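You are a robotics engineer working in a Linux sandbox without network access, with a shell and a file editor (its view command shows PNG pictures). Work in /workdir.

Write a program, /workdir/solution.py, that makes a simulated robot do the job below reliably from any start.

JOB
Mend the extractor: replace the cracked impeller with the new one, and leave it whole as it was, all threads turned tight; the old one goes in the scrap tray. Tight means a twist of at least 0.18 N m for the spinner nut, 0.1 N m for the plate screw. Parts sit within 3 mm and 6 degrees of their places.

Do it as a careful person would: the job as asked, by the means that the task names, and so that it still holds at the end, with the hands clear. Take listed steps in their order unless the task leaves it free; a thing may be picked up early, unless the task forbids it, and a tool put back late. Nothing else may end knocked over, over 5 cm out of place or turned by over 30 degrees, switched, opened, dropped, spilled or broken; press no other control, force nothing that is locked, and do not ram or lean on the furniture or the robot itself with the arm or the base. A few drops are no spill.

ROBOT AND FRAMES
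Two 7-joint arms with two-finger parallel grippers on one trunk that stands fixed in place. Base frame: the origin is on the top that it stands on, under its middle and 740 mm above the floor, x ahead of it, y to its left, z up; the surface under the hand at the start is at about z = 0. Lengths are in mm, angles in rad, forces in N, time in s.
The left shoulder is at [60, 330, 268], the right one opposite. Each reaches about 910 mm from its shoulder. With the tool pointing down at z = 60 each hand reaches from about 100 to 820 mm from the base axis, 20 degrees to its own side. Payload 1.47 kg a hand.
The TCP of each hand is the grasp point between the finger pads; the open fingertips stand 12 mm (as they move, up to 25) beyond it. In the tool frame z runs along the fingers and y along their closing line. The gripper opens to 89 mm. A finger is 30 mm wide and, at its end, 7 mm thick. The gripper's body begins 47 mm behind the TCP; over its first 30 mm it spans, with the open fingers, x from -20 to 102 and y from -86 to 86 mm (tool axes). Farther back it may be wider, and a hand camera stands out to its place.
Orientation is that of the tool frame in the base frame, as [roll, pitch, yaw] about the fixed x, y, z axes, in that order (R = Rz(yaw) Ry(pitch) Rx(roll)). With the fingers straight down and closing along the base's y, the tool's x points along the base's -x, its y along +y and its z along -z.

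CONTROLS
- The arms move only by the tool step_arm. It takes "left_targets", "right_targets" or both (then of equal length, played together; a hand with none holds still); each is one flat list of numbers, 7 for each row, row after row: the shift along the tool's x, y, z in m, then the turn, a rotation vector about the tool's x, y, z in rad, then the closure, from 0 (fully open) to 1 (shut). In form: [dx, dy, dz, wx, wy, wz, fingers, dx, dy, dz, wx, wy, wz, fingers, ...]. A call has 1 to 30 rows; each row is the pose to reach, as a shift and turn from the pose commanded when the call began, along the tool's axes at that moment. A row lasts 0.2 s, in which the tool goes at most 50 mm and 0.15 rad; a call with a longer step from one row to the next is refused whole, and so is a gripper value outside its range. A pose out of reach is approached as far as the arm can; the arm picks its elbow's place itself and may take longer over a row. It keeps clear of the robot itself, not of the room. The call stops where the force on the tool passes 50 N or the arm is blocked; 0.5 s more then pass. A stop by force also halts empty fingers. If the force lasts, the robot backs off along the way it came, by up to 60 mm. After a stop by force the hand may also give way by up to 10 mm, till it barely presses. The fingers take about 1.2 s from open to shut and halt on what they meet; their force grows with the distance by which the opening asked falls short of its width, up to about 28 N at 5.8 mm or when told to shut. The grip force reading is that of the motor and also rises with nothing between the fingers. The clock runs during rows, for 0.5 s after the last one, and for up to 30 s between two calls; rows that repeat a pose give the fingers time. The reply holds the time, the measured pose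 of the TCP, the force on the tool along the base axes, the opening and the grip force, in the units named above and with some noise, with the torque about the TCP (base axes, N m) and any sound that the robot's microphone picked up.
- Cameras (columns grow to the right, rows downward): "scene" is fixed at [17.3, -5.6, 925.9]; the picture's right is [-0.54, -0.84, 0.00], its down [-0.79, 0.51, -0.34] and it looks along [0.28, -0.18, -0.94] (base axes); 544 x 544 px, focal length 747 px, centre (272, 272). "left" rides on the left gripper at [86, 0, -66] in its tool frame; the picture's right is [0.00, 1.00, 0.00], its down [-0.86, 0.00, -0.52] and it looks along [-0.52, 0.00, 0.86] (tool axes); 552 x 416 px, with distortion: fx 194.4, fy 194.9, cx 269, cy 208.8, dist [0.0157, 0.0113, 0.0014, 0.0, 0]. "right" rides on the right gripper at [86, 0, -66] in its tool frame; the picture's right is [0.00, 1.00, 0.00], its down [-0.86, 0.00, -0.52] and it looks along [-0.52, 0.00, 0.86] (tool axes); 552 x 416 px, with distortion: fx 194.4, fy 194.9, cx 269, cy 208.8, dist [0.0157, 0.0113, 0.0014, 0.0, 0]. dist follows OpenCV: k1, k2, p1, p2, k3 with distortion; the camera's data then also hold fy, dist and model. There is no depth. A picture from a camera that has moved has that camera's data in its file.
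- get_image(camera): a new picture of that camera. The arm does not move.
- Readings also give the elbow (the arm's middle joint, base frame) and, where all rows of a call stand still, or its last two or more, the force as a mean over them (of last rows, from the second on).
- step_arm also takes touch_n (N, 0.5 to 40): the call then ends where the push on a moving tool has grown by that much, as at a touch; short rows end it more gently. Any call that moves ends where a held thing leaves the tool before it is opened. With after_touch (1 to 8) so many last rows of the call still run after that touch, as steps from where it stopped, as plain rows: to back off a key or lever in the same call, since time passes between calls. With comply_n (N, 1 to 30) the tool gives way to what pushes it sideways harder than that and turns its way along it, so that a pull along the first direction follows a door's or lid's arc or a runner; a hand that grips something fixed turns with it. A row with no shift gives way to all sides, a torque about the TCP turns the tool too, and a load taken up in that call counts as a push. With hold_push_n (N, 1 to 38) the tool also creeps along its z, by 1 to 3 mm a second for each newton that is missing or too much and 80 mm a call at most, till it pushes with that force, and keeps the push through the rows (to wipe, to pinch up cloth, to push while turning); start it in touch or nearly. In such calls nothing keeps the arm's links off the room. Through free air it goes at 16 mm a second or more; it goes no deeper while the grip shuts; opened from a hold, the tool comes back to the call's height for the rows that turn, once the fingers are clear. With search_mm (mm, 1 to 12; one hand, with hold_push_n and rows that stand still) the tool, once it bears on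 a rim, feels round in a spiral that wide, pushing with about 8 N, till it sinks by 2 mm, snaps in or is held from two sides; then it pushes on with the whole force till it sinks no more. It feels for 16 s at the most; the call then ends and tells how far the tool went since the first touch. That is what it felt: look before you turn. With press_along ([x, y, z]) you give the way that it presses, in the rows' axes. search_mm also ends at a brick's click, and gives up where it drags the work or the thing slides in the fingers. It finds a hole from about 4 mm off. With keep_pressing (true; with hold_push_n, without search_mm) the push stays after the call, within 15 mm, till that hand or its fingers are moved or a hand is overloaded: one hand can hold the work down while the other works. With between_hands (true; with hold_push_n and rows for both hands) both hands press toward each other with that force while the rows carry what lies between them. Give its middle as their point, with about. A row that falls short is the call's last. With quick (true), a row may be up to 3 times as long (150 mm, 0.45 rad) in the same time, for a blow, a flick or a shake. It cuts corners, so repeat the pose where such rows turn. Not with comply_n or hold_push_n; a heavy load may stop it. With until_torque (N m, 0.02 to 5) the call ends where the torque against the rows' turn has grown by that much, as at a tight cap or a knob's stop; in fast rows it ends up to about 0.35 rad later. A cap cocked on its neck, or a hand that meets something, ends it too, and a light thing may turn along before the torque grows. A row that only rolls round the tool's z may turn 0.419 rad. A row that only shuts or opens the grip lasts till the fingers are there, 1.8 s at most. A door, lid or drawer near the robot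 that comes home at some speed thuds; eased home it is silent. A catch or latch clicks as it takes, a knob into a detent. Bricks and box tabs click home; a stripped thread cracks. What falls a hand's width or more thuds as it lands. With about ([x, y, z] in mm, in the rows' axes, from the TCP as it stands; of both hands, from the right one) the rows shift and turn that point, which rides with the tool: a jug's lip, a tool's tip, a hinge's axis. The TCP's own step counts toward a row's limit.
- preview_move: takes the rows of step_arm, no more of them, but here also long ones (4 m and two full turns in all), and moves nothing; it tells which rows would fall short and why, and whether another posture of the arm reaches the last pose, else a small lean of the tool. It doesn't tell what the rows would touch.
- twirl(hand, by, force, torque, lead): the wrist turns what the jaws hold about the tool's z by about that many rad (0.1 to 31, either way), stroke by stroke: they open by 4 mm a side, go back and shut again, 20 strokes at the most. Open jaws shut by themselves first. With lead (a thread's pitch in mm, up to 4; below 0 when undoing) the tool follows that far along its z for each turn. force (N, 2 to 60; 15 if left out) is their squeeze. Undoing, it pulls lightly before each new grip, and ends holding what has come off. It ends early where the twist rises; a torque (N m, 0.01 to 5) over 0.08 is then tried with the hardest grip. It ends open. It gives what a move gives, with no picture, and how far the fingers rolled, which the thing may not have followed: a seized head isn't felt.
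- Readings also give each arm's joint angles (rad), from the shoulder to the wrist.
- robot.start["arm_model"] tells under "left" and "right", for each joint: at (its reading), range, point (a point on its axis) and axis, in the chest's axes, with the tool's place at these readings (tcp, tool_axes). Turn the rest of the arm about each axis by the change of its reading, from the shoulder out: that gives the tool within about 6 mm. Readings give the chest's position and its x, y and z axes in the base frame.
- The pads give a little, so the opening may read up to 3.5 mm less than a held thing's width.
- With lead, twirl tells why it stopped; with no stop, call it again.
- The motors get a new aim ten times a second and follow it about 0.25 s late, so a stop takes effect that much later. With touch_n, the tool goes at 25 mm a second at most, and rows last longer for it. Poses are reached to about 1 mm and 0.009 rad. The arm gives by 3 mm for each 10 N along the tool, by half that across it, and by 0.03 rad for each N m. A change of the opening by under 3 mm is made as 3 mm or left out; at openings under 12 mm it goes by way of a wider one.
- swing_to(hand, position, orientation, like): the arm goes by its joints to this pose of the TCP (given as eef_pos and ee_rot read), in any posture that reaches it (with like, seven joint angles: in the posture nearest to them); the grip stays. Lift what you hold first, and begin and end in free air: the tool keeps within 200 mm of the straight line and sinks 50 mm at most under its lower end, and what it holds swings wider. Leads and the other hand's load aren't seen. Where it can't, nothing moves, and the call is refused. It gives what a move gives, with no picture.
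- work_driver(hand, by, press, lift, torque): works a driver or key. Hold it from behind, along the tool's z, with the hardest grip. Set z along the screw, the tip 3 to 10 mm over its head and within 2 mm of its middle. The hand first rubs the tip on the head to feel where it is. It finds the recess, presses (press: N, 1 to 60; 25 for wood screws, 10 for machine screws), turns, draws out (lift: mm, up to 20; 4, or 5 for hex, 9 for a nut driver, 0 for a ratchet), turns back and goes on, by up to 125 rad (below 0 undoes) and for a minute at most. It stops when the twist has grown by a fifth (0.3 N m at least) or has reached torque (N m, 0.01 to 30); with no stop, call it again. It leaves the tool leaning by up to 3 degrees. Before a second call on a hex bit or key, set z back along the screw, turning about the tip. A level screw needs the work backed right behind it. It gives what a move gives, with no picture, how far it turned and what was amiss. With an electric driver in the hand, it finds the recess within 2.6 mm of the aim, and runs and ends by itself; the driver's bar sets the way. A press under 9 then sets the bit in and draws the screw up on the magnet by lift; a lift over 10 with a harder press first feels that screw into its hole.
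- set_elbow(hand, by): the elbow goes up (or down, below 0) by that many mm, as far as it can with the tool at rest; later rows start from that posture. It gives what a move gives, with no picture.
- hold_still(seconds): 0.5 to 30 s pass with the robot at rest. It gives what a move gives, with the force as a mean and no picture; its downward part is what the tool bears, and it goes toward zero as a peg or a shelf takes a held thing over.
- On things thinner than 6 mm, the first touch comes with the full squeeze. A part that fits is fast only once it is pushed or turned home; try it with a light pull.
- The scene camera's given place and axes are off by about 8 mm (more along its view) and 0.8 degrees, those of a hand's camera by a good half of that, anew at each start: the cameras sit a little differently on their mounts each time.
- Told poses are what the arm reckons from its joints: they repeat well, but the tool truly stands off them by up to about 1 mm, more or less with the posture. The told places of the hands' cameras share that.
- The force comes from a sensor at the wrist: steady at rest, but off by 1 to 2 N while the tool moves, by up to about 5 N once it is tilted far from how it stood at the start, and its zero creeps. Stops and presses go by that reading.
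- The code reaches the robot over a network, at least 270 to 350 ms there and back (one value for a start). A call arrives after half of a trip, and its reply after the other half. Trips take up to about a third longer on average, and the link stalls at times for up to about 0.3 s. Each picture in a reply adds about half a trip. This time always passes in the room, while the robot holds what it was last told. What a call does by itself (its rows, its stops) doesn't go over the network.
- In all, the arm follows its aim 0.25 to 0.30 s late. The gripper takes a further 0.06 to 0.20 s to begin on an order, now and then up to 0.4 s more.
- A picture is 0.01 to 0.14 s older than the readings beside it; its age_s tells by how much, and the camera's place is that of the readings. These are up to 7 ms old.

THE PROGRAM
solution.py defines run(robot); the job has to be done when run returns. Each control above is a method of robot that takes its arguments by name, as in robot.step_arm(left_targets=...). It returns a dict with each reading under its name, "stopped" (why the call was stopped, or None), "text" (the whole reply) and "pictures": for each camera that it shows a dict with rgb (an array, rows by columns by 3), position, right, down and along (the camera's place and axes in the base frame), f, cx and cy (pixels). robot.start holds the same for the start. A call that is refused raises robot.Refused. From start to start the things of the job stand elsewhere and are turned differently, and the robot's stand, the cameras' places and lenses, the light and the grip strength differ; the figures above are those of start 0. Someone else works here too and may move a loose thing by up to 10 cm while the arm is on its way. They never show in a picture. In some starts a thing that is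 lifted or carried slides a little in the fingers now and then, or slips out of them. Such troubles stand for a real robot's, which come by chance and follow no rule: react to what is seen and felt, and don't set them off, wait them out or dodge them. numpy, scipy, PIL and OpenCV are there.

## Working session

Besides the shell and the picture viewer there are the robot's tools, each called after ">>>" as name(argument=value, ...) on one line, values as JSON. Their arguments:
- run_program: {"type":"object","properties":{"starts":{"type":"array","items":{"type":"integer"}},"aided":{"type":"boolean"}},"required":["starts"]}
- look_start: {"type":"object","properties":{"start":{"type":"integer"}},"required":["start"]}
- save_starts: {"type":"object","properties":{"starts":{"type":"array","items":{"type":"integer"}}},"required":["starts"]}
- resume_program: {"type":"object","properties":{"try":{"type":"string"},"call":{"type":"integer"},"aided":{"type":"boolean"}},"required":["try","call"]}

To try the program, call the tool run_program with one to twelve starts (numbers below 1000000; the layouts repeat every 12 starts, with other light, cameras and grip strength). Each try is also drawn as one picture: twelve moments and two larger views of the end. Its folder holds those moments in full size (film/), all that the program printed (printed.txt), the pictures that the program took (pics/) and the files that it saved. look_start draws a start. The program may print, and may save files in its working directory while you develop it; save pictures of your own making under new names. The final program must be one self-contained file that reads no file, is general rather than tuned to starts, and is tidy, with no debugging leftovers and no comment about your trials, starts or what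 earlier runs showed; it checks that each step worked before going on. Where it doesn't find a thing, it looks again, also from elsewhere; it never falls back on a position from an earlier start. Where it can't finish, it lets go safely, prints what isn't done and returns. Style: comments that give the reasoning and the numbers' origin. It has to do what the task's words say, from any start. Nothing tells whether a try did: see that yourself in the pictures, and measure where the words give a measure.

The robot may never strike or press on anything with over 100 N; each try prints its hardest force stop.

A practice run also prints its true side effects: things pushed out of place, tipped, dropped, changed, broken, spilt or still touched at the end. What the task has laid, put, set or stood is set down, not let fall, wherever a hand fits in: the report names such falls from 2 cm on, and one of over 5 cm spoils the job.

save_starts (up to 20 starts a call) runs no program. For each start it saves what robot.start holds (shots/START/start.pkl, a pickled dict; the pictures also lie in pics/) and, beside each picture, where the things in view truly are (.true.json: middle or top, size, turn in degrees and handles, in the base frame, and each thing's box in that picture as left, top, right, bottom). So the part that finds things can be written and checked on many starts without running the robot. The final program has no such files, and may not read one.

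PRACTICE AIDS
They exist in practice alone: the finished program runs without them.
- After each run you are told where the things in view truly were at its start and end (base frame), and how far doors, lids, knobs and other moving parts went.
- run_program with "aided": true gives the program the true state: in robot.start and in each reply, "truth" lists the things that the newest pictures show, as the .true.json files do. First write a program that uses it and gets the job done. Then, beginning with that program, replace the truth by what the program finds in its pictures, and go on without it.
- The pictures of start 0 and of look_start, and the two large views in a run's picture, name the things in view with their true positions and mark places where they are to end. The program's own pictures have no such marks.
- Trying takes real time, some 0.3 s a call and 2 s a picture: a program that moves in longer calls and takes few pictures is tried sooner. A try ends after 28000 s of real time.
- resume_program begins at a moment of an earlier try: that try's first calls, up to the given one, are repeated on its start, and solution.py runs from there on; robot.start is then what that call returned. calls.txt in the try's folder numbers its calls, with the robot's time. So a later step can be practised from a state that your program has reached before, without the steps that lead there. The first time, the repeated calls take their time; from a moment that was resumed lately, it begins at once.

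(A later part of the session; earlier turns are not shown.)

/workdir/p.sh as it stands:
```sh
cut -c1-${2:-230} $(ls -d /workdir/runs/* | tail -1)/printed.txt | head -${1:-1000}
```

```bash
cd /workdir; ./p.sh 100 260
```

```text
swing t=3.5 left p [299.9 450.5 330. ] yaw 23.2 z [ 0. -0. -1.] F [0.1, -0.1, 0.0] M [0.02, 0.02, 0.0] w 88.8 g 0.1 q [-0.487, -0.724, 0.014, 2.361, 0.01, 1.503, -0.073] stop None
swing t=7.5 right p [ 300.2 -200.3  329.4] yaw 28.8 z [ 0.  0. -1.] F [-0.3, -0.2, 0.1] M [0.03, -0.05, 0.0] w 88.8 g 0.0 q [0.475, -0.71, 0.014, 2.356, 0.01, 1.492, -0.019] stop None
--- mast
az 0 z 300 rel 0 g 0.66 every row is in reach
az 0 z 300 rel 90 g 0.66 right hand would fall short: row 18, 19 (row 18: the arm would meet the robot's body; short by 6.0 mm and 0.0 rad; no clear posture reaches the last pose from here; it does with the tool turned by [0.0, 0.524, 0.0] rad about the base a
az 0 z 300 rel 90 g 0 right hand would fall short: row 18, 19 (row 18: the arm would meet the robot's body; short by 6.0 mm and 0.0 rad; no clear posture reaches the last pose from here; it does with the tool turned by [0.0, 0.524, 0.0] rad about the base axes
az 0 z 300 rel 180 g 0.66 right hand would fall short: row 16, 17, 18, 19 (row 16: the arm would meet the robot's body; short by 4.0 mm and 0.0 rad; no clear posture reaches the last pose from here; it does with the tool turned by [-0.524, 0.0, 0.0] rad about 
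az 0 z 230 rel 0 g 0.66 every row is in reach
az 0 z 230 rel 90 g 0.66 right hand would fall short: row 16, 17, 18, 19 (row 16: the arm would meet the robot's body; short by 5.0 mm and 0.0 rad; no clear posture reaches the last pose from here)
az 0 z 230 rel 90 g 0 right hand would fall short: row 16, 17, 18, 19 (row 16: the arm would meet the robot's body; short by 5.0 mm and 0.0 rad; no clear posture reaches the last pose from here)
az 0 z 230 rel 180 g 0.66 right hand would fall short: row 15, 16, 17, 18, 19 (row 15: the arm would meet the robot's body; short by 11.0 mm and 0.0 rad; no clear posture reaches the last pose from here; it does with the tool turned by [-0.524, 0.0, 0.0] rad a
az 0 z 130 rel 0 g 0.66 right hand would fall short: row 17, 18, 19 (row 17: the arm would meet the robot's body; short by 6.0 mm and 0.0 rad; no clear posture reaches the last pose from here; it does with the tool turned by [0.0, 0.262, 0.0] rad about the bas
az 0 z 130 rel 90 g 0.66 right hand would fall short: row 14, 15, 16, 17, 18, 19 (row 14: the arm would meet the robot's body; short by 11.0 mm and 0.0 rad; no clear posture reaches the last pose from here)
az 0 z 130 rel 90 g 0 right hand would fall short: row 14, 15, 16, 17, 18, 19 (row 14: the arm would meet the robot's body; short by 11.0 mm and 0.0 rad; no clear posture reaches the last pose from here)
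az 0 z 130 rel 180 g 0.66 right hand would fall short: row 12, 13, 14, 15, 16, 17, 18, 19 (row 12: the arm would meet the robot's body; short by 8.0 mm and 0.0 rad; no clear posture reaches the last pose from here; it does with the tool turned by [-0.367, 0.36
az 0 z 70 rel 0 g 0.66 right hand would fall short: row 16, 17, 18, 19 (row 16: the arm would meet the robot's body; short by 11.0 mm and 0.0 rad; no clear posture reaches the last pose from here; it does with the tool turned by [0.0, 0.524, 0.0] rad about the
az 0 z 70 rel 90 g 0.66 right hand would fall short: row 12, 13, 14, 15, 16, 17, 18, 19 (row 12: the arm would meet the robot's body; short by 6.0 mm and 0.0 rad; no clear posture reaches the last pose from here)
az 0 z 70 rel 90 g 0 right hand would fall short: row 12, 13, 14, 15, 16, 17, 18, 19 (row 12: the arm would meet the robot's body; short by 6.0 mm and 0.0 rad; no clear posture reaches the last pose from here)
az 0 z 70 rel 180 g 0.66 right hand would fall short: row 10, 11, 12, 13, 14, 15, 16, 17, 18, 19 (row 10: the arm would meet the robot's body; short by 4.0 mm and 0.0 rad; no clear posture reaches the last pose from here)
az -45 z 300 rel 0 g 0.66 every row is in reach
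az -45 z 300 rel 90 g 0.66 every row is in reach
az -45 z 300 rel 90 g 0 every row is in reach
az -45 z 300 rel 180 g 0.66 every row is in reach
az -45 z 230 rel 0 g 0.66 every row is in reach
az -45 z 230 rel 90 g 0.66 right hand would fall short: row 17, 18, 19 (row 17: the arm would meet the robot's body; short by 9.0 mm and 0.0 rad; no clear posture reaches the last pose from here)
az -45 z 230 rel 90 g 0 right hand would fall short: row 17, 18, 19 (row 17: the arm would meet the robot's body; short by 9.0 mm and 0.0 rad; no clear posture reaches the last pose from here)
az -45 z 230 rel 180 g 0.66 every row is in reach
az -45 z 130 rel 0 g 0.66 right hand would fall short: row 16, 17, 18, 19 (row 16: the arm would meet the robot's body; short by 4.0 mm and 0.0 rad; no clear posture reaches the last pose from here; it does with the tool turned by [0.0, 0.262, 0.0] rad about t
az -45 z 130 rel 90 g 0.66 right hand would fall short: row 13, 14, 15, 16, 17, 18, 19 (row 13: the arm would meet the robot's body; short by 5.0 mm and 0.0 rad; no clear posture reaches the last pose from here)
az -45 z 130 rel 90 g 0 right hand would fall short: row 13, 14, 15, 16, 17, 18, 19 (row 13: the arm would meet the robot's body; short by 5.0 mm and 0.0 rad; no clear posture reaches the last pose from here)
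az -45 z 130 rel 180 g 0.66 right hand would fall short: row 11, 12, 13, 14, 15, 16, 17, 18, 19 (row 11: the arm would meet the robot's body; short by 5.0 mm and 0.0 rad; no clear posture reaches the last pose from here; it does with the tool turned by [0.0, 0
az -45 z 70 rel 0 g 0.66 right hand would fall short: row 15, 16, 17, 18, 19 (row 15: the arm would meet the robot's body; short by 6.0 mm and 0.0 rad; no clear posture reaches the last pose from here; it does with the tool turned by [0.367, 0.367, 0.0] rad ab
az -45 z 70 rel 90 g 0.66 right hand would fall short: row 12, 13, 14, 15, 16, 17, 18, 19 (row 12: the arm would meet the robot's body; short by 10.0 mm and 0.0 rad; no clear posture reaches the last pose from here)
az -45 z 70 rel 90 g 0 right hand would fall short: row 12, 13, 14, 15, 16, 17, 18, 19 (row 12: the arm would meet the robot's body; short by 10.0 mm and 0.0 rad; no clear posture reaches the last pose from here)
az -45 z 70 rel 180 g 0.66 right hand would fall short: row 10, 11, 12, 13, 14, 15, 16, 17, 18, 19 (row 10: the arm would meet the robot's body; short by 9.0 mm and 0.0 rad; no clear posture reaches the last pose from here)
az -90 z 300 rel 0 g 0.66 right hand would fall short: row 18, 19 (row 18: the arm would meet the robot's body; short by 8.0 mm and 0.0 rad; no clear posture reaches the last pose from here)
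az -90 z 300 rel 90 g 0.66 every row is in reach
az -90 z 300 rel 90 g 0 every row is in reach
az -90 z 300 rel 180 g 0.66 right hand would fall short: row 18, 19 (row 18: the arm would meet the robot's body; short by 8.0 mm and 0.0 rad; no clear posture reaches the last pose from here)
az -90 z 230 rel 0 g 0.66 right hand would fall short: row 1, 2, 3, 4, 5, 6, 7, 8, 9, 10, 11, 12, 13, 14, 15, 16, 17, 18, 19 (row 1: the arm would meet the robot's body; short by 47.0 mm and 0.297 rad; no clear posture reaches the last pose from here)
az -90 z 230 rel 90 g 0.66 right hand would fall short: row 1, 2, 3, 4, 5, 6, 15, 16, 17, 18, 19 (row 1: the arm would meet the robot's body; short by 65.0 mm and 0.105 rad; no clear posture reaches the last pose from here; it does with the tool turned by [0.2
az -90 z 230 rel 90 g 0 right hand would fall short: row 1, 2, 3, 4, 5, 6, 15, 16, 17, 18, 19 (row 1: the arm would meet the robot's body; short by 65.0 mm and 0.105 rad; no clear posture reaches the last pose from here; it does with the tool turned by [0.262,
az -90 z 230 rel 180 g 0.66 right hand would fall short: row 17, 18, 19 (row 17: the arm would meet the robot's body; short by 9.0 mm and 0.0 rad; no clear posture reaches the last pose from here)
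az -90 z 130 rel 0 g 0.66 right hand would fall short: row 1, 2, 3, 4, 5, 6, 7, 8, 9, 10, 11, 12, 15, 16, 17, 18, 19 (row 1: the arm would meet the robot's body; short by 155.0 mm and 0.873 rad; no clear posture reaches the last pose from here; it does with th
az -90 z 130 rel 90 g 0.66 right hand would fall short: row 1, 2, 3, 4, 5, 6, 7, 8, 9, 10, 11, 12, 13, 14, 15, 16, 17, 18, 19 (row 1: the arm would meet the robot's body; short by 124.0 mm and 0.175 rad; no clear posture reaches the last pose from here; it doe
az -90 z 130 rel 90 g 0 right hand would fall short: row 1, 2, 3, 4, 5, 6, 7, 8, 9, 10, 11, 12, 13, 14, 15, 16, 17, 18, 19 (row 1: the arm would meet the robot's body; short by 124.0 mm and 0.175 rad; no clear posture reaches the last pose from here; it does w
az -90 z 130 rel 180 g 0.66 right hand would fall short: row 10, 11, 12, 13, 14, 15, 16, 17, 18, 19 (row 10: the arm would meet the robot's body; short by 6.0 mm and 0.0 rad; no clear posture reaches the last pose from here)
az -90 z 70 rel 0 g 0.66 right hand would fall short: row 1, 2, 3, 4, 5, 6, 7, 8, 9, 10, 11, 14, 15, 16, 17, 18, 19 (row 1: the arm would meet the robot's body; short by 180.0 mm and 0.942 rad; no clear posture reaches the last pose from here)
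az -90 z 70 rel 90 g 0.66 right hand would fall short: row 1, 2, 3, 4, 5, 6, 7, 8, 9, 10, 11, 12, 13, 14, 15, 16, 17, 18, 19 (row 1: the arm would meet the robot's body; short by 132.0 mm and 0.157 rad; no clear posture reaches the last pose from here)
az -90 z 70 rel 90 g 0 right hand would fall short: row 1, 2, 3, 4, 5, 6, 7, 8, 9, 10, 11, 12, 13, 14, 15, 16, 17, 18, 19 (row 1: the arm would meet the robot's body; short by 132.0 mm and 0.157 rad; no clear posture reaches the last pose from here)
az -90 z 70 rel 180 g 0.66 right hand would fall short: row 1, 2, 3, 4, 5, 6, 7, 8, 9, 10, 11, 12, 13, 14, 15, 16, 17, 18, 19 (row 1: the arm would meet the robot's body; short by 99.0 mm and 0.279 rad; no clear posture reaches the last pose from here)
--- base
swing t=24.2 right p [ 243.3 -514.5  329.5] yaw -45.0 z [ 0.  0. -1.] F [0.2, 0.1, 0.0] M [-0.01, 0.03, -0.01] w 88.8 g 0.0 q [-0.808, -0.754, 0.01, 2.379, 0.01, 1.517, -0.016] stop None
az -45 z 290 rel 0 right hand would fall short: row 19, 20 (row 19: the arm would meet the robot's body; short by 9.0 mm and 0.0 rad; no clear posture reaches the last pose from here)
az -45 z 290 rel 60 right hand would fall short: row 15, 16, 17, 18, 19, 20 (row 15: the arm would meet the robot's body; short by 10.0 mm and 0.0 rad; no clear posture reaches the last pose from here)
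az -45 z 184 rel 0 right hand would fall short: row 14, 15, 16, 17, 18, 19, 20 (row 14: the arm would meet the robot's body; short by 8.0 mm and 0.0 rad; no clear posture reaches the last pose from here)
az -45 z 184 rel 60 right hand would fall short: row 13, 14, 15, 16, 17, 18, 19, 20 (row 13: the arm would meet the robot's body; short by 4.0 mm and 0.0 rad; no clear posture reaches the last pose from here)
az -45 z 60 rel 0 right hand would fall short: row 10, 11, 12, 13, 14, 15, 16, 17, 18, 19, 20 (row 10: joint 4 at its end (1 is at the shoulder); short by 6.0 mm and 0.0 rad; no clear posture reaches the last pose from here)
az -45 z 60 rel 60 right hand would fall short: row 10, 11, 12, 13, 14, 15, 16, 17, 18, 19, 20 (row 10: joint 4 at its end (1 is at the shoulder); short by 6.0 mm and 0.0 rad; no clear posture reaches the last pose from here)
swing t=28.0 right p [  59.4 -590.1  330.6] yaw -90.1 z [ 0.  0. -1.] F [0.3, -0.3, 0.1] M [0.05, 0.04, -0.01] w 88.8 g 0.0 q [-1.58, -0.749, 0.003, 2.374, 0.003, 1.522, -0.005] stop None
az -90 z 290 rel 0 right hand would fall short: row 18, 19, 20 (row 18: the arm would meet the robot's body; short by 7.0 mm and 0.0 rad; no clear posture reaches the last pose from here)
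az -90 z 290 rel 60 right hand would fall short: row 15, 16, 17, 18, 19, 20 (row 15: the arm would meet the robot's body; short by 10.0 mm and 0.0 rad; no clear posture reaches the last pose from here)
az -90 z 184 rel 0 right hand would fall short: row 14, 15, 16, 17, 18, 19, 20 (row 14: the arm would meet the robot's body; short by 6.0 mm and 0.0 rad; no clear posture reaches the last pose from here)
az -90 z 184 rel 60 right hand would fall short: row 12, 13, 14, 15, 16, 17, 18, 19, 20 (row 12: the arm would meet the robot's body; short by 6.0 mm and 0.0 rad; no clear posture reaches the last pose from here)
az -90 z 60 rel 0 right hand would fall short: row 10, 11, 12, 13, 14, 15, 16, 17, 18, 19, 20 (row 10: joint 4 at its end (1 is at the shoulder); short by 8.0 mm and 0.0 rad; no clear posture reaches the last pose from here)
az -90 z 60 rel 60 right hand would fall short: row 10, 11, 12, 13, 14, 15, 16, 17, 18, 19, 20 (row 10: joint 4 at its end (1 is at the shoulder); short by 8.0 mm and 0.0 rad; no clear posture reaches the last pose from here)
```

```bash
cd /workdir; ls; ls dev runs shots | head -150; cat dev/lib0.py dev/kin0.py
```

```text
dev
lay.py
m6l.npy
m6r.npy
m_scene.png
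mont.py
p.sh
pics
runs
shots
solution.py
start0
t.py
tab.py
v1.png
v2.png
dev:
all0.py
cam0.py
e1.py
e10.py
e11.py
e12.py
e13.py
e14.py
e15.py
e16.py
e17.py
e18.py
e19.py
e2.py
e20.py
e21.py
e22.py
e23.py
e3.py
e4.py
e5.py
e6.py
e7.py
e8.py
e9.py
fit0.py
kin0.py
lib0.py

runs:
002_start4
004_start0
006_start6
007_start6
008_start6
009_start6
010_start6
011_start6
012_start6
013_start6
014_start6
015_start6
016_start6
017_start6
018_start6
019_start6
020_start6
021_start6
022_start6
023_start6
024_start6
025_start6
026_start6
027_start6
028_start6
029_start6
030_start6

shots:
0
1
10
1000
1001
11
12
13
14
15
16
17
18
19
2
20
21
22
23
24
25
28
29
3
31
32
33
34
35
36
37
4
40
41
44
45
46
47
48
49
5
5004
53
56
58
59
6
7
77777
8
9
999999
import numpy as np, cv2, pickle, time
from scipy.spatial.transform import Rotation as Rot
np.set_printoptions(precision=2, suppress=True, linewidth=200)

def down(yaw):
    "tool straight down, its x axis (camera side) pointing to azimuth yaw"
    c,s=np.cos(yaw),np.sin(yaw)
    return np.array([[c,s,0],[s,-c,0],[0,0,-1.]])
def Rz(a): return Rot.from_rotvec([0,0,a]).as_matrix()

class Bot:
    def __init__(s,robot):
        s.r=robot; s.last=robot.start; s.grip={}
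        for h in('left','right'):
            w=s.last[h+'_grip_width']; s.grip[h]=0. if w>85 else (1. if s.last[h+'_grasp_force']>10 else 1-w/89)
        s.n=0; s.truth={}; s.note(robot.start); s.shots=[]
    def note(s,r):
        s.last={**s.last,**r}
        for t in r.get('truth',None) or []:
            if isinstance(t,dict) and 'centre' in t: s.truth.setdefault(t['name'],[]).append(t)
        return r
    def pos(s,h): return np.array(s.last[h+'_eef_pos'],float)
    def rot(s,h): return Rot.from_euler('xyz',s.last[h+'_ee_rot']).as_matrix()
    def yaw(s,h): R=s.rot(h); return np.arctan2(R[1,0],R[0,0])
    def say(s,h,tag=''):
        l=s.last; print(tag,'t=%.1f'%l['clock'],h,'p',s.pos(h),'yaw %.1f'%np.degrees(s.yaw(h)),'z',s.rot(h)[:,2].round(3),'F',l[h+'_ft_force'],'M',l[h+'_moment'],'w',l[h+'_grip_width'],'g',l[h+'_grasp_force'],'q',l[h+'_joint angles'],'stop',l['stopped'],flush=True)
    def extra(s):
        print('   |',' | '.join(x for x in s.last['text'].split('\n') if not x.startswith(('left_','right_','clock','chest'))),flush=True)
    def call(s,name,**k):
        s.n+=1
        return s.note(getattr(s.r,name)(**k))
    def go(s,h,p=None,R=None,grip=None,step=40,turn=0.13,hold=0,d=None,dyaw=None,**k):
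        p0,R0=s.pos(h),s.rot(h)
        if d is not None: p=p0+np.array(d,float)
        if p is None: p=p0
        if R is None: R=R0
        if grip is not None: s.grip[h]=grip
        w=Rot.from_matrix(R0.T@R).as_rotvec()
        if dyaw is not None: w=np.array([0,0,-dyaw])
        if np.hypot(w[0],w[1])<0.01 and np.linalg.norm(p-p0)<1e-6: turn=0.4
        dp=R0.T@(np.array(p,float)-p0)
        n=int(max(1,np.ceil(np.linalg.norm(dp)/step),np.ceil(np.linalg.norm(w)/turn)))
        done=0
        while done<n:
            m=min(30-hold,n-done); Rk=Rot.from_rotvec(w*done/n).as_matrix()
            rows=[]
            for i in list(range(1,m+1))+[m]*hold:
                rows+=list(Rk.T@dp*i/n/1000)+list(w*i/n)+[s.grip[h]]
            r=s.call('step_arm',**{h+'_targets':[float(x) for x in rows]},**k)
            done+=m
            if r['stopped']: break
        return r
    def width(s,h,w,**k):
        s.grip[h]=float(np.clip(1-w/89,0,1))
        return s.call('step_arm',**{h+'_targets':[0,0,0,0,0,0,s.grip[h]]},**k)
    def swing(s,h,p,R,like=None):
        k={} if like is None else {'like':[float(x) for x in like]}
        return s.call('swing_to',hand=h,position=[float(x) for x in p],orientation=[float(x) for x in Rot.from_matrix(R).as_euler('xyz')],**k)
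    def pic(s,cam,tag=None):
        r=s.call('get_image',camera=cam); P=dict(r['pictures'][cam])
        if cam!='scene': P['p']=s.pos(cam); P['R']=s.rot(cam); P['w']=s.last[cam+'_grip_width']
        P['cam']=cam; P['truth']=r.get('truth'); P['tag']=tag
        s.shots.append(P); pickle.dump(s.shots,open('shots.pkl','wb'))
        return P
class Kin:
    def __init__(s,start,h):
        m=start['arm_model'][h]; c=np.array(start['chest position'],float)
        s.at=np.array(m['at']); s.rng=np.array(m['range']); s.pt=np.array(m['point'])+c
        s.ax=np.array(m['axis']); s.ax/=np.linalg.norm(s.ax,axis=1)[:,None]
        s.tcp=np.array(m['tcp'])+c; s.R=Rot.from_matrix(np.array(m['tool_axes']).T).as_matrix()
        s.sg=s.ax[0,2]
    def fk(s,q):
        R=np.eye(3);t=np.zeros(3);P=[];A=[]
        Rs=Rot.from_rotvec(s.ax*(np.array(q)-s.at)[:,None]).as_matrix()
        for i in range(7):
            P.append(R@s.pt[i]+t);A.append(R@s.ax[i])
            t=t+R@(s.pt[i]-Rs[i]@s.pt[i]);R=R@Rs[i]
        return R@s.tcp+t,R@s.R,np.array(P),np.array(A)
    def ik(s,p,R,q0,pull=None):
        q=np.array(q0,float)
        for it in range(200):
            pp,RR,P,A=s.fk(q)
            e=np.r_[(p-pp)/300,Rot.from_matrix(R@RR.T).as_rotvec()]
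            J=np.r_[np.cross(A,pp-P).T/300,A.T]
            if pull is not None:
                e=np.r_[e,pull[1]-q[pull[0]]];J=np.r_[J,np.eye(7)[pull[0]][None]]
            if np.abs(e).max()<1e-4: return q
            d=J.T@np.linalg.solve(J@J.T+1e-4*np.eye(len(e)),e)
            q+=d*min(1,0.3/np.abs(d).max())
        return None
    def planar(s,p,yaw,j3=0.):
        az=np.arctan2(p[1]-s.pt[0,1],p[0]-s.pt[0,0])
        q=s.ik(np.array(p,float),down(yaw),[az*s.sg,-0.5,0,2.2,0,1.3,s.sg*((az-yaw+np.pi)%(2*np.pi)-np.pi)],(2,j3))
        if q is not None: q[6]=(q[6]+np.pi)%(2*np.pi)-np.pi
        return q
class B2(Bot):
    def __init__(s,robot):
        super().__init__(robot)
        st=robot.start if 'arm_model' in robot.start else None
        if st is None: st=pickle.load(open('/workdir/shots/0/start.pkl','rb'))
        s.K={h:Kin(st,h) for h in('left','right')}
    def sw(s,h,p,yaw,j3=0.):
        q=s.K[h].planar(p,yaw,j3)
        try: s.swing(h,p,down(yaw),q)
        except s.r.Refused as e: print('REFUSED',q,e); return False
        s.say(h,'swing'); return True
    def still(s,h,t=0.5,tag=''):
        s.call('hold_still',seconds=t); s.say(h,tag)
    def brief(s,h,tag=''):
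        l=s.last; ex=[x for x in l['text'].split('\n') if not x.startswith(('left_','right_','clock','chest')) and 'joints allow' not in x]
        print(tag,'#%d t=%.1f'%(s.n,l['clock']),'p',s.pos(h),'yaw %.1f'%np.degrees(s.yaw(h)),'F',l[h+'_ft_force'],'M',l[h+'_moment'],'w',l[h+'_grip_width'],'g',l[h+'_grasp_force'],'|'.join(ex),flush=True)
    def tr(s,*names):
        for t in s.last.get('truth') or []:
            if 'centre' in t and any(n in t['name'] for n in names): print('      T',t['name'],t['centre'],t['yaw'],t['tilt'],t['foot_top_z'])
def ext(w): return 25.25-(52-np.sqrt(52**2-((w-20)/2)**2))
def lean(yaw,a,toward=None):
    "tool down with camera toward yaw; wrist leaned by a toward azimuth toward"
    t=yaw if toward is None else toward
    return Rot.from_rotvec(a*np.array([-np.sin(t),np.cos(t),0])).as_matrix()@down(yaw)
```

```bash
cd /workdir; cat dev/cam0.py dev/fit0.py dev/all0.py; cat p.sh mont.py
```

```text
from scipy.ndimage import map_coordinates, gaussian_filter
from scipy.optimize import least_squares
def cam_pose(P,m=None):
    C=np.array([P['right'],P['down'],P['along']],float).T; o=np.array(P['position'],float)
    if m is not None:
        o=o+C@m[:3]; C=C@Rot.from_rotvec(m[3:]).as_matrix()
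    return o,C
def proj(P,X,m=None):
    o,C=cam_pose(P,m); c=(np.asarray(X,float)-o)@C
    x=c[...,0]/c[...,2];y=c[...,1]/c[...,2]
    k=P.get('dist',np.zeros(5)); r2=x*x+y*y; g=1+k[0]*r2+k[1]*r2**2+k[4]*r2**3
    xd=x*g+2*k[2]*x*y+k[3]*(r2+2*x*x); yd=y*g+k[2]*(r2+2*y*y)+2*k[3]*x*y
    return np.stack([P['f']*xd+P['cx'],P.get('fy',P['f'])*yd+P['cy']],-1)
def ray(P,uv,m=None):
    o,C=cam_pose(P,m); Km=np.array([[P['f'],0,P['cx']],[0,P.get('fy',P['f']),P['cy']],[0,0,1]])
    xy=cv2.undistortPoints(np.array(uv,float).reshape(-1,1,2),Km,np.array(P.get('dist',np.zeros(5)),float)).reshape(-1,2)
    d=np.c_[xy,np.ones(len(xy))]@C.T
    return o,d/np.linalg.norm(d,axis=1)[:,None]
def onz(P,uv,z,m=None):
    o,d=ray(P,uv,m); return o+d*((z-o[2])/d[:,2])[:,None]
def ortho(P,c,yaw,z,half,res,m=None):
    g=np.arange(-half,half+1e-6,res); a,bb=np.meshgrid(g,-g)
    X=np.stack([c[0]+a*np.cos(yaw)-bb*np.sin(yaw),c[1]+a*np.sin(yaw)+bb*np.cos(yaw),np.full_like(a,z)],-1)
    uv=proj(P,X,m).astype(np.float32)
    return cv2.remap(np.ascontiguousarray(P['rgb']),uv[...,0],uv[...,1],cv2.INTER_CUBIC)
def save(fn,ims,cols):
    h=max(i.shape[0] for i in ims);w=max(i.shape[1] for i in ims)
    W=np.zeros((h*((len(ims)+cols-1)//cols),w*cols,3),np.uint8)
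    for k,i in enumerate(ims): W[h*(k//cols):h*(k//cols)+i.shape[0],w*(k%cols):w*(k%cols)+i.shape[1]]=i
    cv2.imwrite(fn,W[...,::-1])
def chan(P,name):
    k='_'+name
    if k not in P:
        I=P['rgb'].astype(np.float32); r,g,bl=I[...,0],I[...,1],I[...,2]
        P[k]={'lum':lambda:(r+g+bl)/3,'white':lambda:I.min(2),'blue':lambda:bl-r,'red':lambda:r-(g+bl)/2,'green':lambda:g-(r+bl)/2,'b':lambda:bl}[name]()
    return P[k]
def selfmask(P):
    if '_mask' not in P:
        m=np.ones(P['rgb'].shape[:2],np.uint8); w=P['w']
        for sg in(-1,1):
            pts=[[x,sg*y,z] for x in(-17,17) for y,z in((w/2-2,ext(w)+2),(w/2+10,ext(w)+2),(w/2-2,-35),(w/2+45,-35))]
            uv=proj(P,P['p']+np.array(pts)@P['R'].T)
            cv2.fillConvexPoly(m,cv2.convexHull(uv.astype(np.int32)),0)
        m[330:]=0; m=cv2.erode(m,np.ones((15,15),np.uint8),borderValue=0); P['_mask']=m
    return P['_mask']
def measure(P,ch,X,N,wid,reach,m):
    "N: 3d normals; wid>0 bright ridge of that width, 0: edge bright inside (falls along N)"
    uv=proj(P,X,m); T=np.cross(N,[0,0,1.]); t=proj(P,X+T,m)-uv; t/=np.linalg.norm(t,axis=1)[:,None]
    n=np.c_[t[:,1],-t[:,0]]; sc=((proj(P,X+N,m)-uv)*n).sum(1); n*=np.sign(sc)[:,None]; sc=np.abs(sc)
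    s=np.arange(-reach,reach+.01,.25); I=chan(P,ch)
    def prof(off):
        return sum(map_coordinates(I,np.moveaxis((uv[:,None]+(s[None]+off[:,None])[...,None]*n[:,None]+a*t[:,None])[...,::-1],-1,0),order=1) for a in(-1.5,0,1.5))/3
    hw=wid*sc/2
    if wid>0:
        g1=prof(-hw+.75)-prof(-hw-.75); g2=prof(hw-.75)-prof(hw+.75); r=np.sqrt(np.maximum(g1,0)*np.maximum(g2,0))
    else: r=prof(hw-.75)-prof(hw+.75)
    r=gaussian_filter(r,(0,2),mode='nearest'); i=r.argmax(1); j=np.clip(i,1,len(s)-2); a=np.arange(len(X))
    d=(r[a,j-1]-r[a,j+1])/(2*(r[a,j-1]-2*r[a,j]+r[a,j+1])-1e-9)
    f=uv+(s[j]+.25*np.clip(d,-1,1))[:,None]*n
    H,W=I.shape; ok=(i==j)&(r[a,j]>8)&(selfmask(P)[np.clip(f[:,1],0,H-1).astype(int),np.clip(f[:,0],0,W-1).astype(int)]>0)
    return f,n,ok
def square(h,z,n=12,span=.8):
    t=np.linspace(-span,span,n)*h; X=[];N=[]
    for k in range(4):
        Rk=Rz(k*np.pi/2); X.append(np.c_[np.full(n,h),t,np.full(n,z)]@Rk.T); N.append(np.tile(Rk[:,0],(n,1)))
    return np.vstack(X),np.vstack(N)
def circle(r,z,n=24,c=(0,0)):
    a=np.arange(n)*2*np.pi/n; N=np.c_[np.cos(a),np.sin(a),0*a]; return N*r+[c[0],c[1],z],N
def bundle(views,model,x0,d0,dsig,m0=np.zeros(6),reaches=(8,5,3,2,2),show=None):
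    "model(dims)->list of (X,N,channel,width)"
    v=np.r_[x0,m0,d0]; 
    def place(v): return [(X@Rz(v[2]).T+[v[0],v[1],0],N@Rz(v[2]).T,c,w) for X,N,c,w in model(v[9:])]
    for reach in reaches:
        parts=place(v); obs=[[measure(P,c,X,N,w,reach,v[3:9]) for X,N,c,w in parts] for P in views]
        def res(v,raw=False):
            parts=place(v); out=[]
            for P,ob in zip(views,obs):
                out.append(np.concatenate([((proj(P,X,v[3:9])-f)*n).sum(1)[ok] for (X,_,_,_),(f,n,ok) in zip(parts,ob)]))
            if raw: return out
            return np.r_[np.concatenate(out),v[3:6]/5,v[6:9]/.01,(v[9:]-d0)/dsig]
        v=least_squares(res,v,loss='cauchy',f_scale=max(.3,reach/8),x_scale='jac').x
    print('pose',v[:2],np.degrees(v[2]).round(2),'mount',v[3:6],np.degrees(v[6:9]),'dims',v[9:],'\n med',[(len(r),round(float(np.median(np.abs(r))),2)) for r in res(v,True)])
    return v,obs
for f in('lib0','kin0','cam0','fit0'): exec(open(f'/workdir/dev/{f}.py').read())
def load(run):
    import glob
    return pickle.load(open(glob.glob(f'/workdir/runs/{run:03d}_*/shots.pkl')[0],'rb'))
def crop(P,uv,r,s=6):
    u,v=uv; M=np.array([[s,0,-(u-r)*s],[0,s,-(v-r)*s]],float)
    return cv2.warpAffine(np.ascontiguousarray(P['rgb']),M,(2*r*s,2*r*s),flags=cv2.INTER_CUBIC),M
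def mark(im,M,uv,col=(255,255,0),r=2):
    for p in np.array(uv).reshape(-1,2):
        q=M@[p[0],p[1],1]; cv2.circle(im,(int(round(q[0]*8)),int(round(q[1]*8))),r*8,col,-1,cv2.LINE_AA,3)
cut -c1-${2:-230} $(ls -d /workdir/runs/* | tail -1)/printed.txt | head -${1:-1000}
import sys,glob
from PIL import Image, ImageDraw
# mont.py out cols scale files...
out,cols,sc=sys.argv[1],int(sys.argv[2]),float(sys.argv[3]); fs=sys.argv[4:]
ims=[Image.open(f).convert('RGB') for f in fs]
w=int(max(i.width for i in ims)*sc);h=int(max(i.height for i in ims)*sc)
W=Image.new('RGB',(w*cols,h*((len(ims)+cols-1)//cols)))
for k,(i,f) in enumerate(zip(ims,fs)):
    i=i.resize((int(i.width*sc),int(i.height*sc)),Image.LANCZOS); ImageDraw.Draw(i).text((3,3),f.split('/')[-1],fill=(255,255,0))
    W.paste(i,(w*(k%cols),h*(k//cols)))
W.save(out)
```

```bash
cd /workdir; python mont.py v1.png 4 0.75 $(for i in 0 1 2 3 4 5 6 7 8 9 10 11; do echo shots/$i/pics/000_scene.png; done); cat shots/6/pics/000_scene.true.json | head -c 5000; echo; cat dev/e22.py | head -80
```

```text
{"time_s": 0.0, "things": [{"name": "fan housing", "centre": [185.0, -31.0, 31.0], "size": [160.0, 194.0, 62.0], "yaw": -36.0, "tilt": 0, "foot_top_z": [0.0, 62.0], "box": [228, 288, 347, 412]}, {"name": "new impeller", "centre": [210.0, 236.0, 17.0], "size": [88.0, 88.0, 34.0], "yaw": -102.0, "tilt": 0, "foot_top_z": [0.0, 34.0], "box": [88, 359, 152, 422]}, {"name": "inlet plate", "centre": [175.0, -45.0, 59.0], "size": [151.0, 151.0, 15.0], "yaw": -36.0, "tilt": 0, "foot_top_z": [52.0, 67.0], "box": [246, 282, 363, 395]}, {"name": "plate screw", "centre": [225.0, -81.0, 51.0], "size": [11.0, 11.0, 18.0], "yaw": -36.0, "tilt": 0, "foot_top_z": [42.0, 60.0]}, {"name": "fan grille", "centre": [175.0, -45.0, 73.0], "size": [160.0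, 160.0, 32.0], "yaw": -36.0, "tilt": 0, "foot_top_z": [58.0, 89.0], "box": [237, 273, 370, 404]}, {"name": "cracked impeller", "centre": [175.0, -45.0, 29.0], "size": [88.0, 88.0, 34.0], "yaw": -36.0, "tilt": 0, "foot_top_z": [12.0, 46.0], "box": [282, 320, 327, 360]}, {"name": "scrap tray", "top": [270.0, -271.0, 4.0], "size": [144.0, 124.0], "yaw": -83.0}, {"name": "cross screwdriver", "centre": [198.0, -421.0, 114.0], "size": [204.0, 34.0, 31.0], "yaw": -98.0, "tilt": 87, "foot_top_z": [12.0, 217.0], "handles": [[199.0, -417.0, 171.0]], "box": [529, 199, 544, 224]}, {"name": "fan leaflet", "centre": [495.0, -136.0, 133.0], "size": [420.0, 193.0, 265.0], "yaw": -89.0, "tilt": 0, "foot_top_z": [0.0, 265.0], "box": [127, 0, 415, 253]}, {"name": "scrap tray", "centre": [270.0, -271.0, 15.0], "size": [150.0, 130.0, 30.0], "yaw": -83.0, "tilt": 0, "foot_top_z": [0.0, 30.0], "box": [352, 195, 469, 299]}, {"name": "screwdriver stand", "centre": [170.0, -449.0, 43.0], "size": [110.0, 95.0, 85.0], "yaw": -93.0, "tilt": 0, "foot_top_z": [0.0, 85.0]}]}
def run(robot):
    b=B2(robot); R='right'; L='left'; b.grip[R]=1.; b.grip[L]=1.
    D=np.radians
    def rows(lst,tag='',**k):
        out=[]; Rm=b.rot(R)
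        for d in lst: out+=list(Rm.T@np.array(d[:3],float)/1000)+[0,0,-d[3],1]
        t=time.time(); b.call('step_arm',right_targets=[float(x) for x in out],**k); b.brief(R,tag+' rt %.1f'%(time.time()-t))
    b.still(R); b.go(R,[*b.pos(R)[:2],125],step=5)
    b.width(L,89); b.go(L,d=-100*b.rot(L)[:,2]); b.go(L,[330,300,280],down(0.))
    b.pic(R); b.tr('grille','hous')
    c=np.array([176.84,-47.14]); Y=D(-36.07-90)
    for off in ((0,0,0),(1.5,0,0),(-1,-2,0),(0,0,1.5),(1,1,-.7)):
        print('OFF',off)
        for k in range(2): b.go(R,[*(c+off[:2]),110],down(Y+D(off[2])),step=5,hold=1)
        rows([(0,0,0,0)]*8,'press',hold_push_n=3); b.pic(R); b.tr('grille','hous')
        if off==(1,1,-.7): break
        b.go(R,[*b.pos(R)[:2],110],step=2,touch_n=9); b.brief(R)
    for r in (1,1.5):
        a=np.linspace(0,2*np.pi,17)
        rows([(r*np.cos(x),r*np.sin(x),0,D(r*.8)*np.sin(3*x)) for x in a]+[(0,0,0,0)],'circle %.1f'%r,hold_push_n=3)
    b.pic(R); b.tr('grille','hous')
    for f in (8,15,22,30):
        rows([(0,0,0,0)]*6,'press',hold_push_n=f); b.pic(R); b.tr('grille','hous')
    for k in range(5): b.go(R,d=[0,0,1.],hold=2); b.brief(R,'pull')
    b.pic(R); b.tr('grille','hous')
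```

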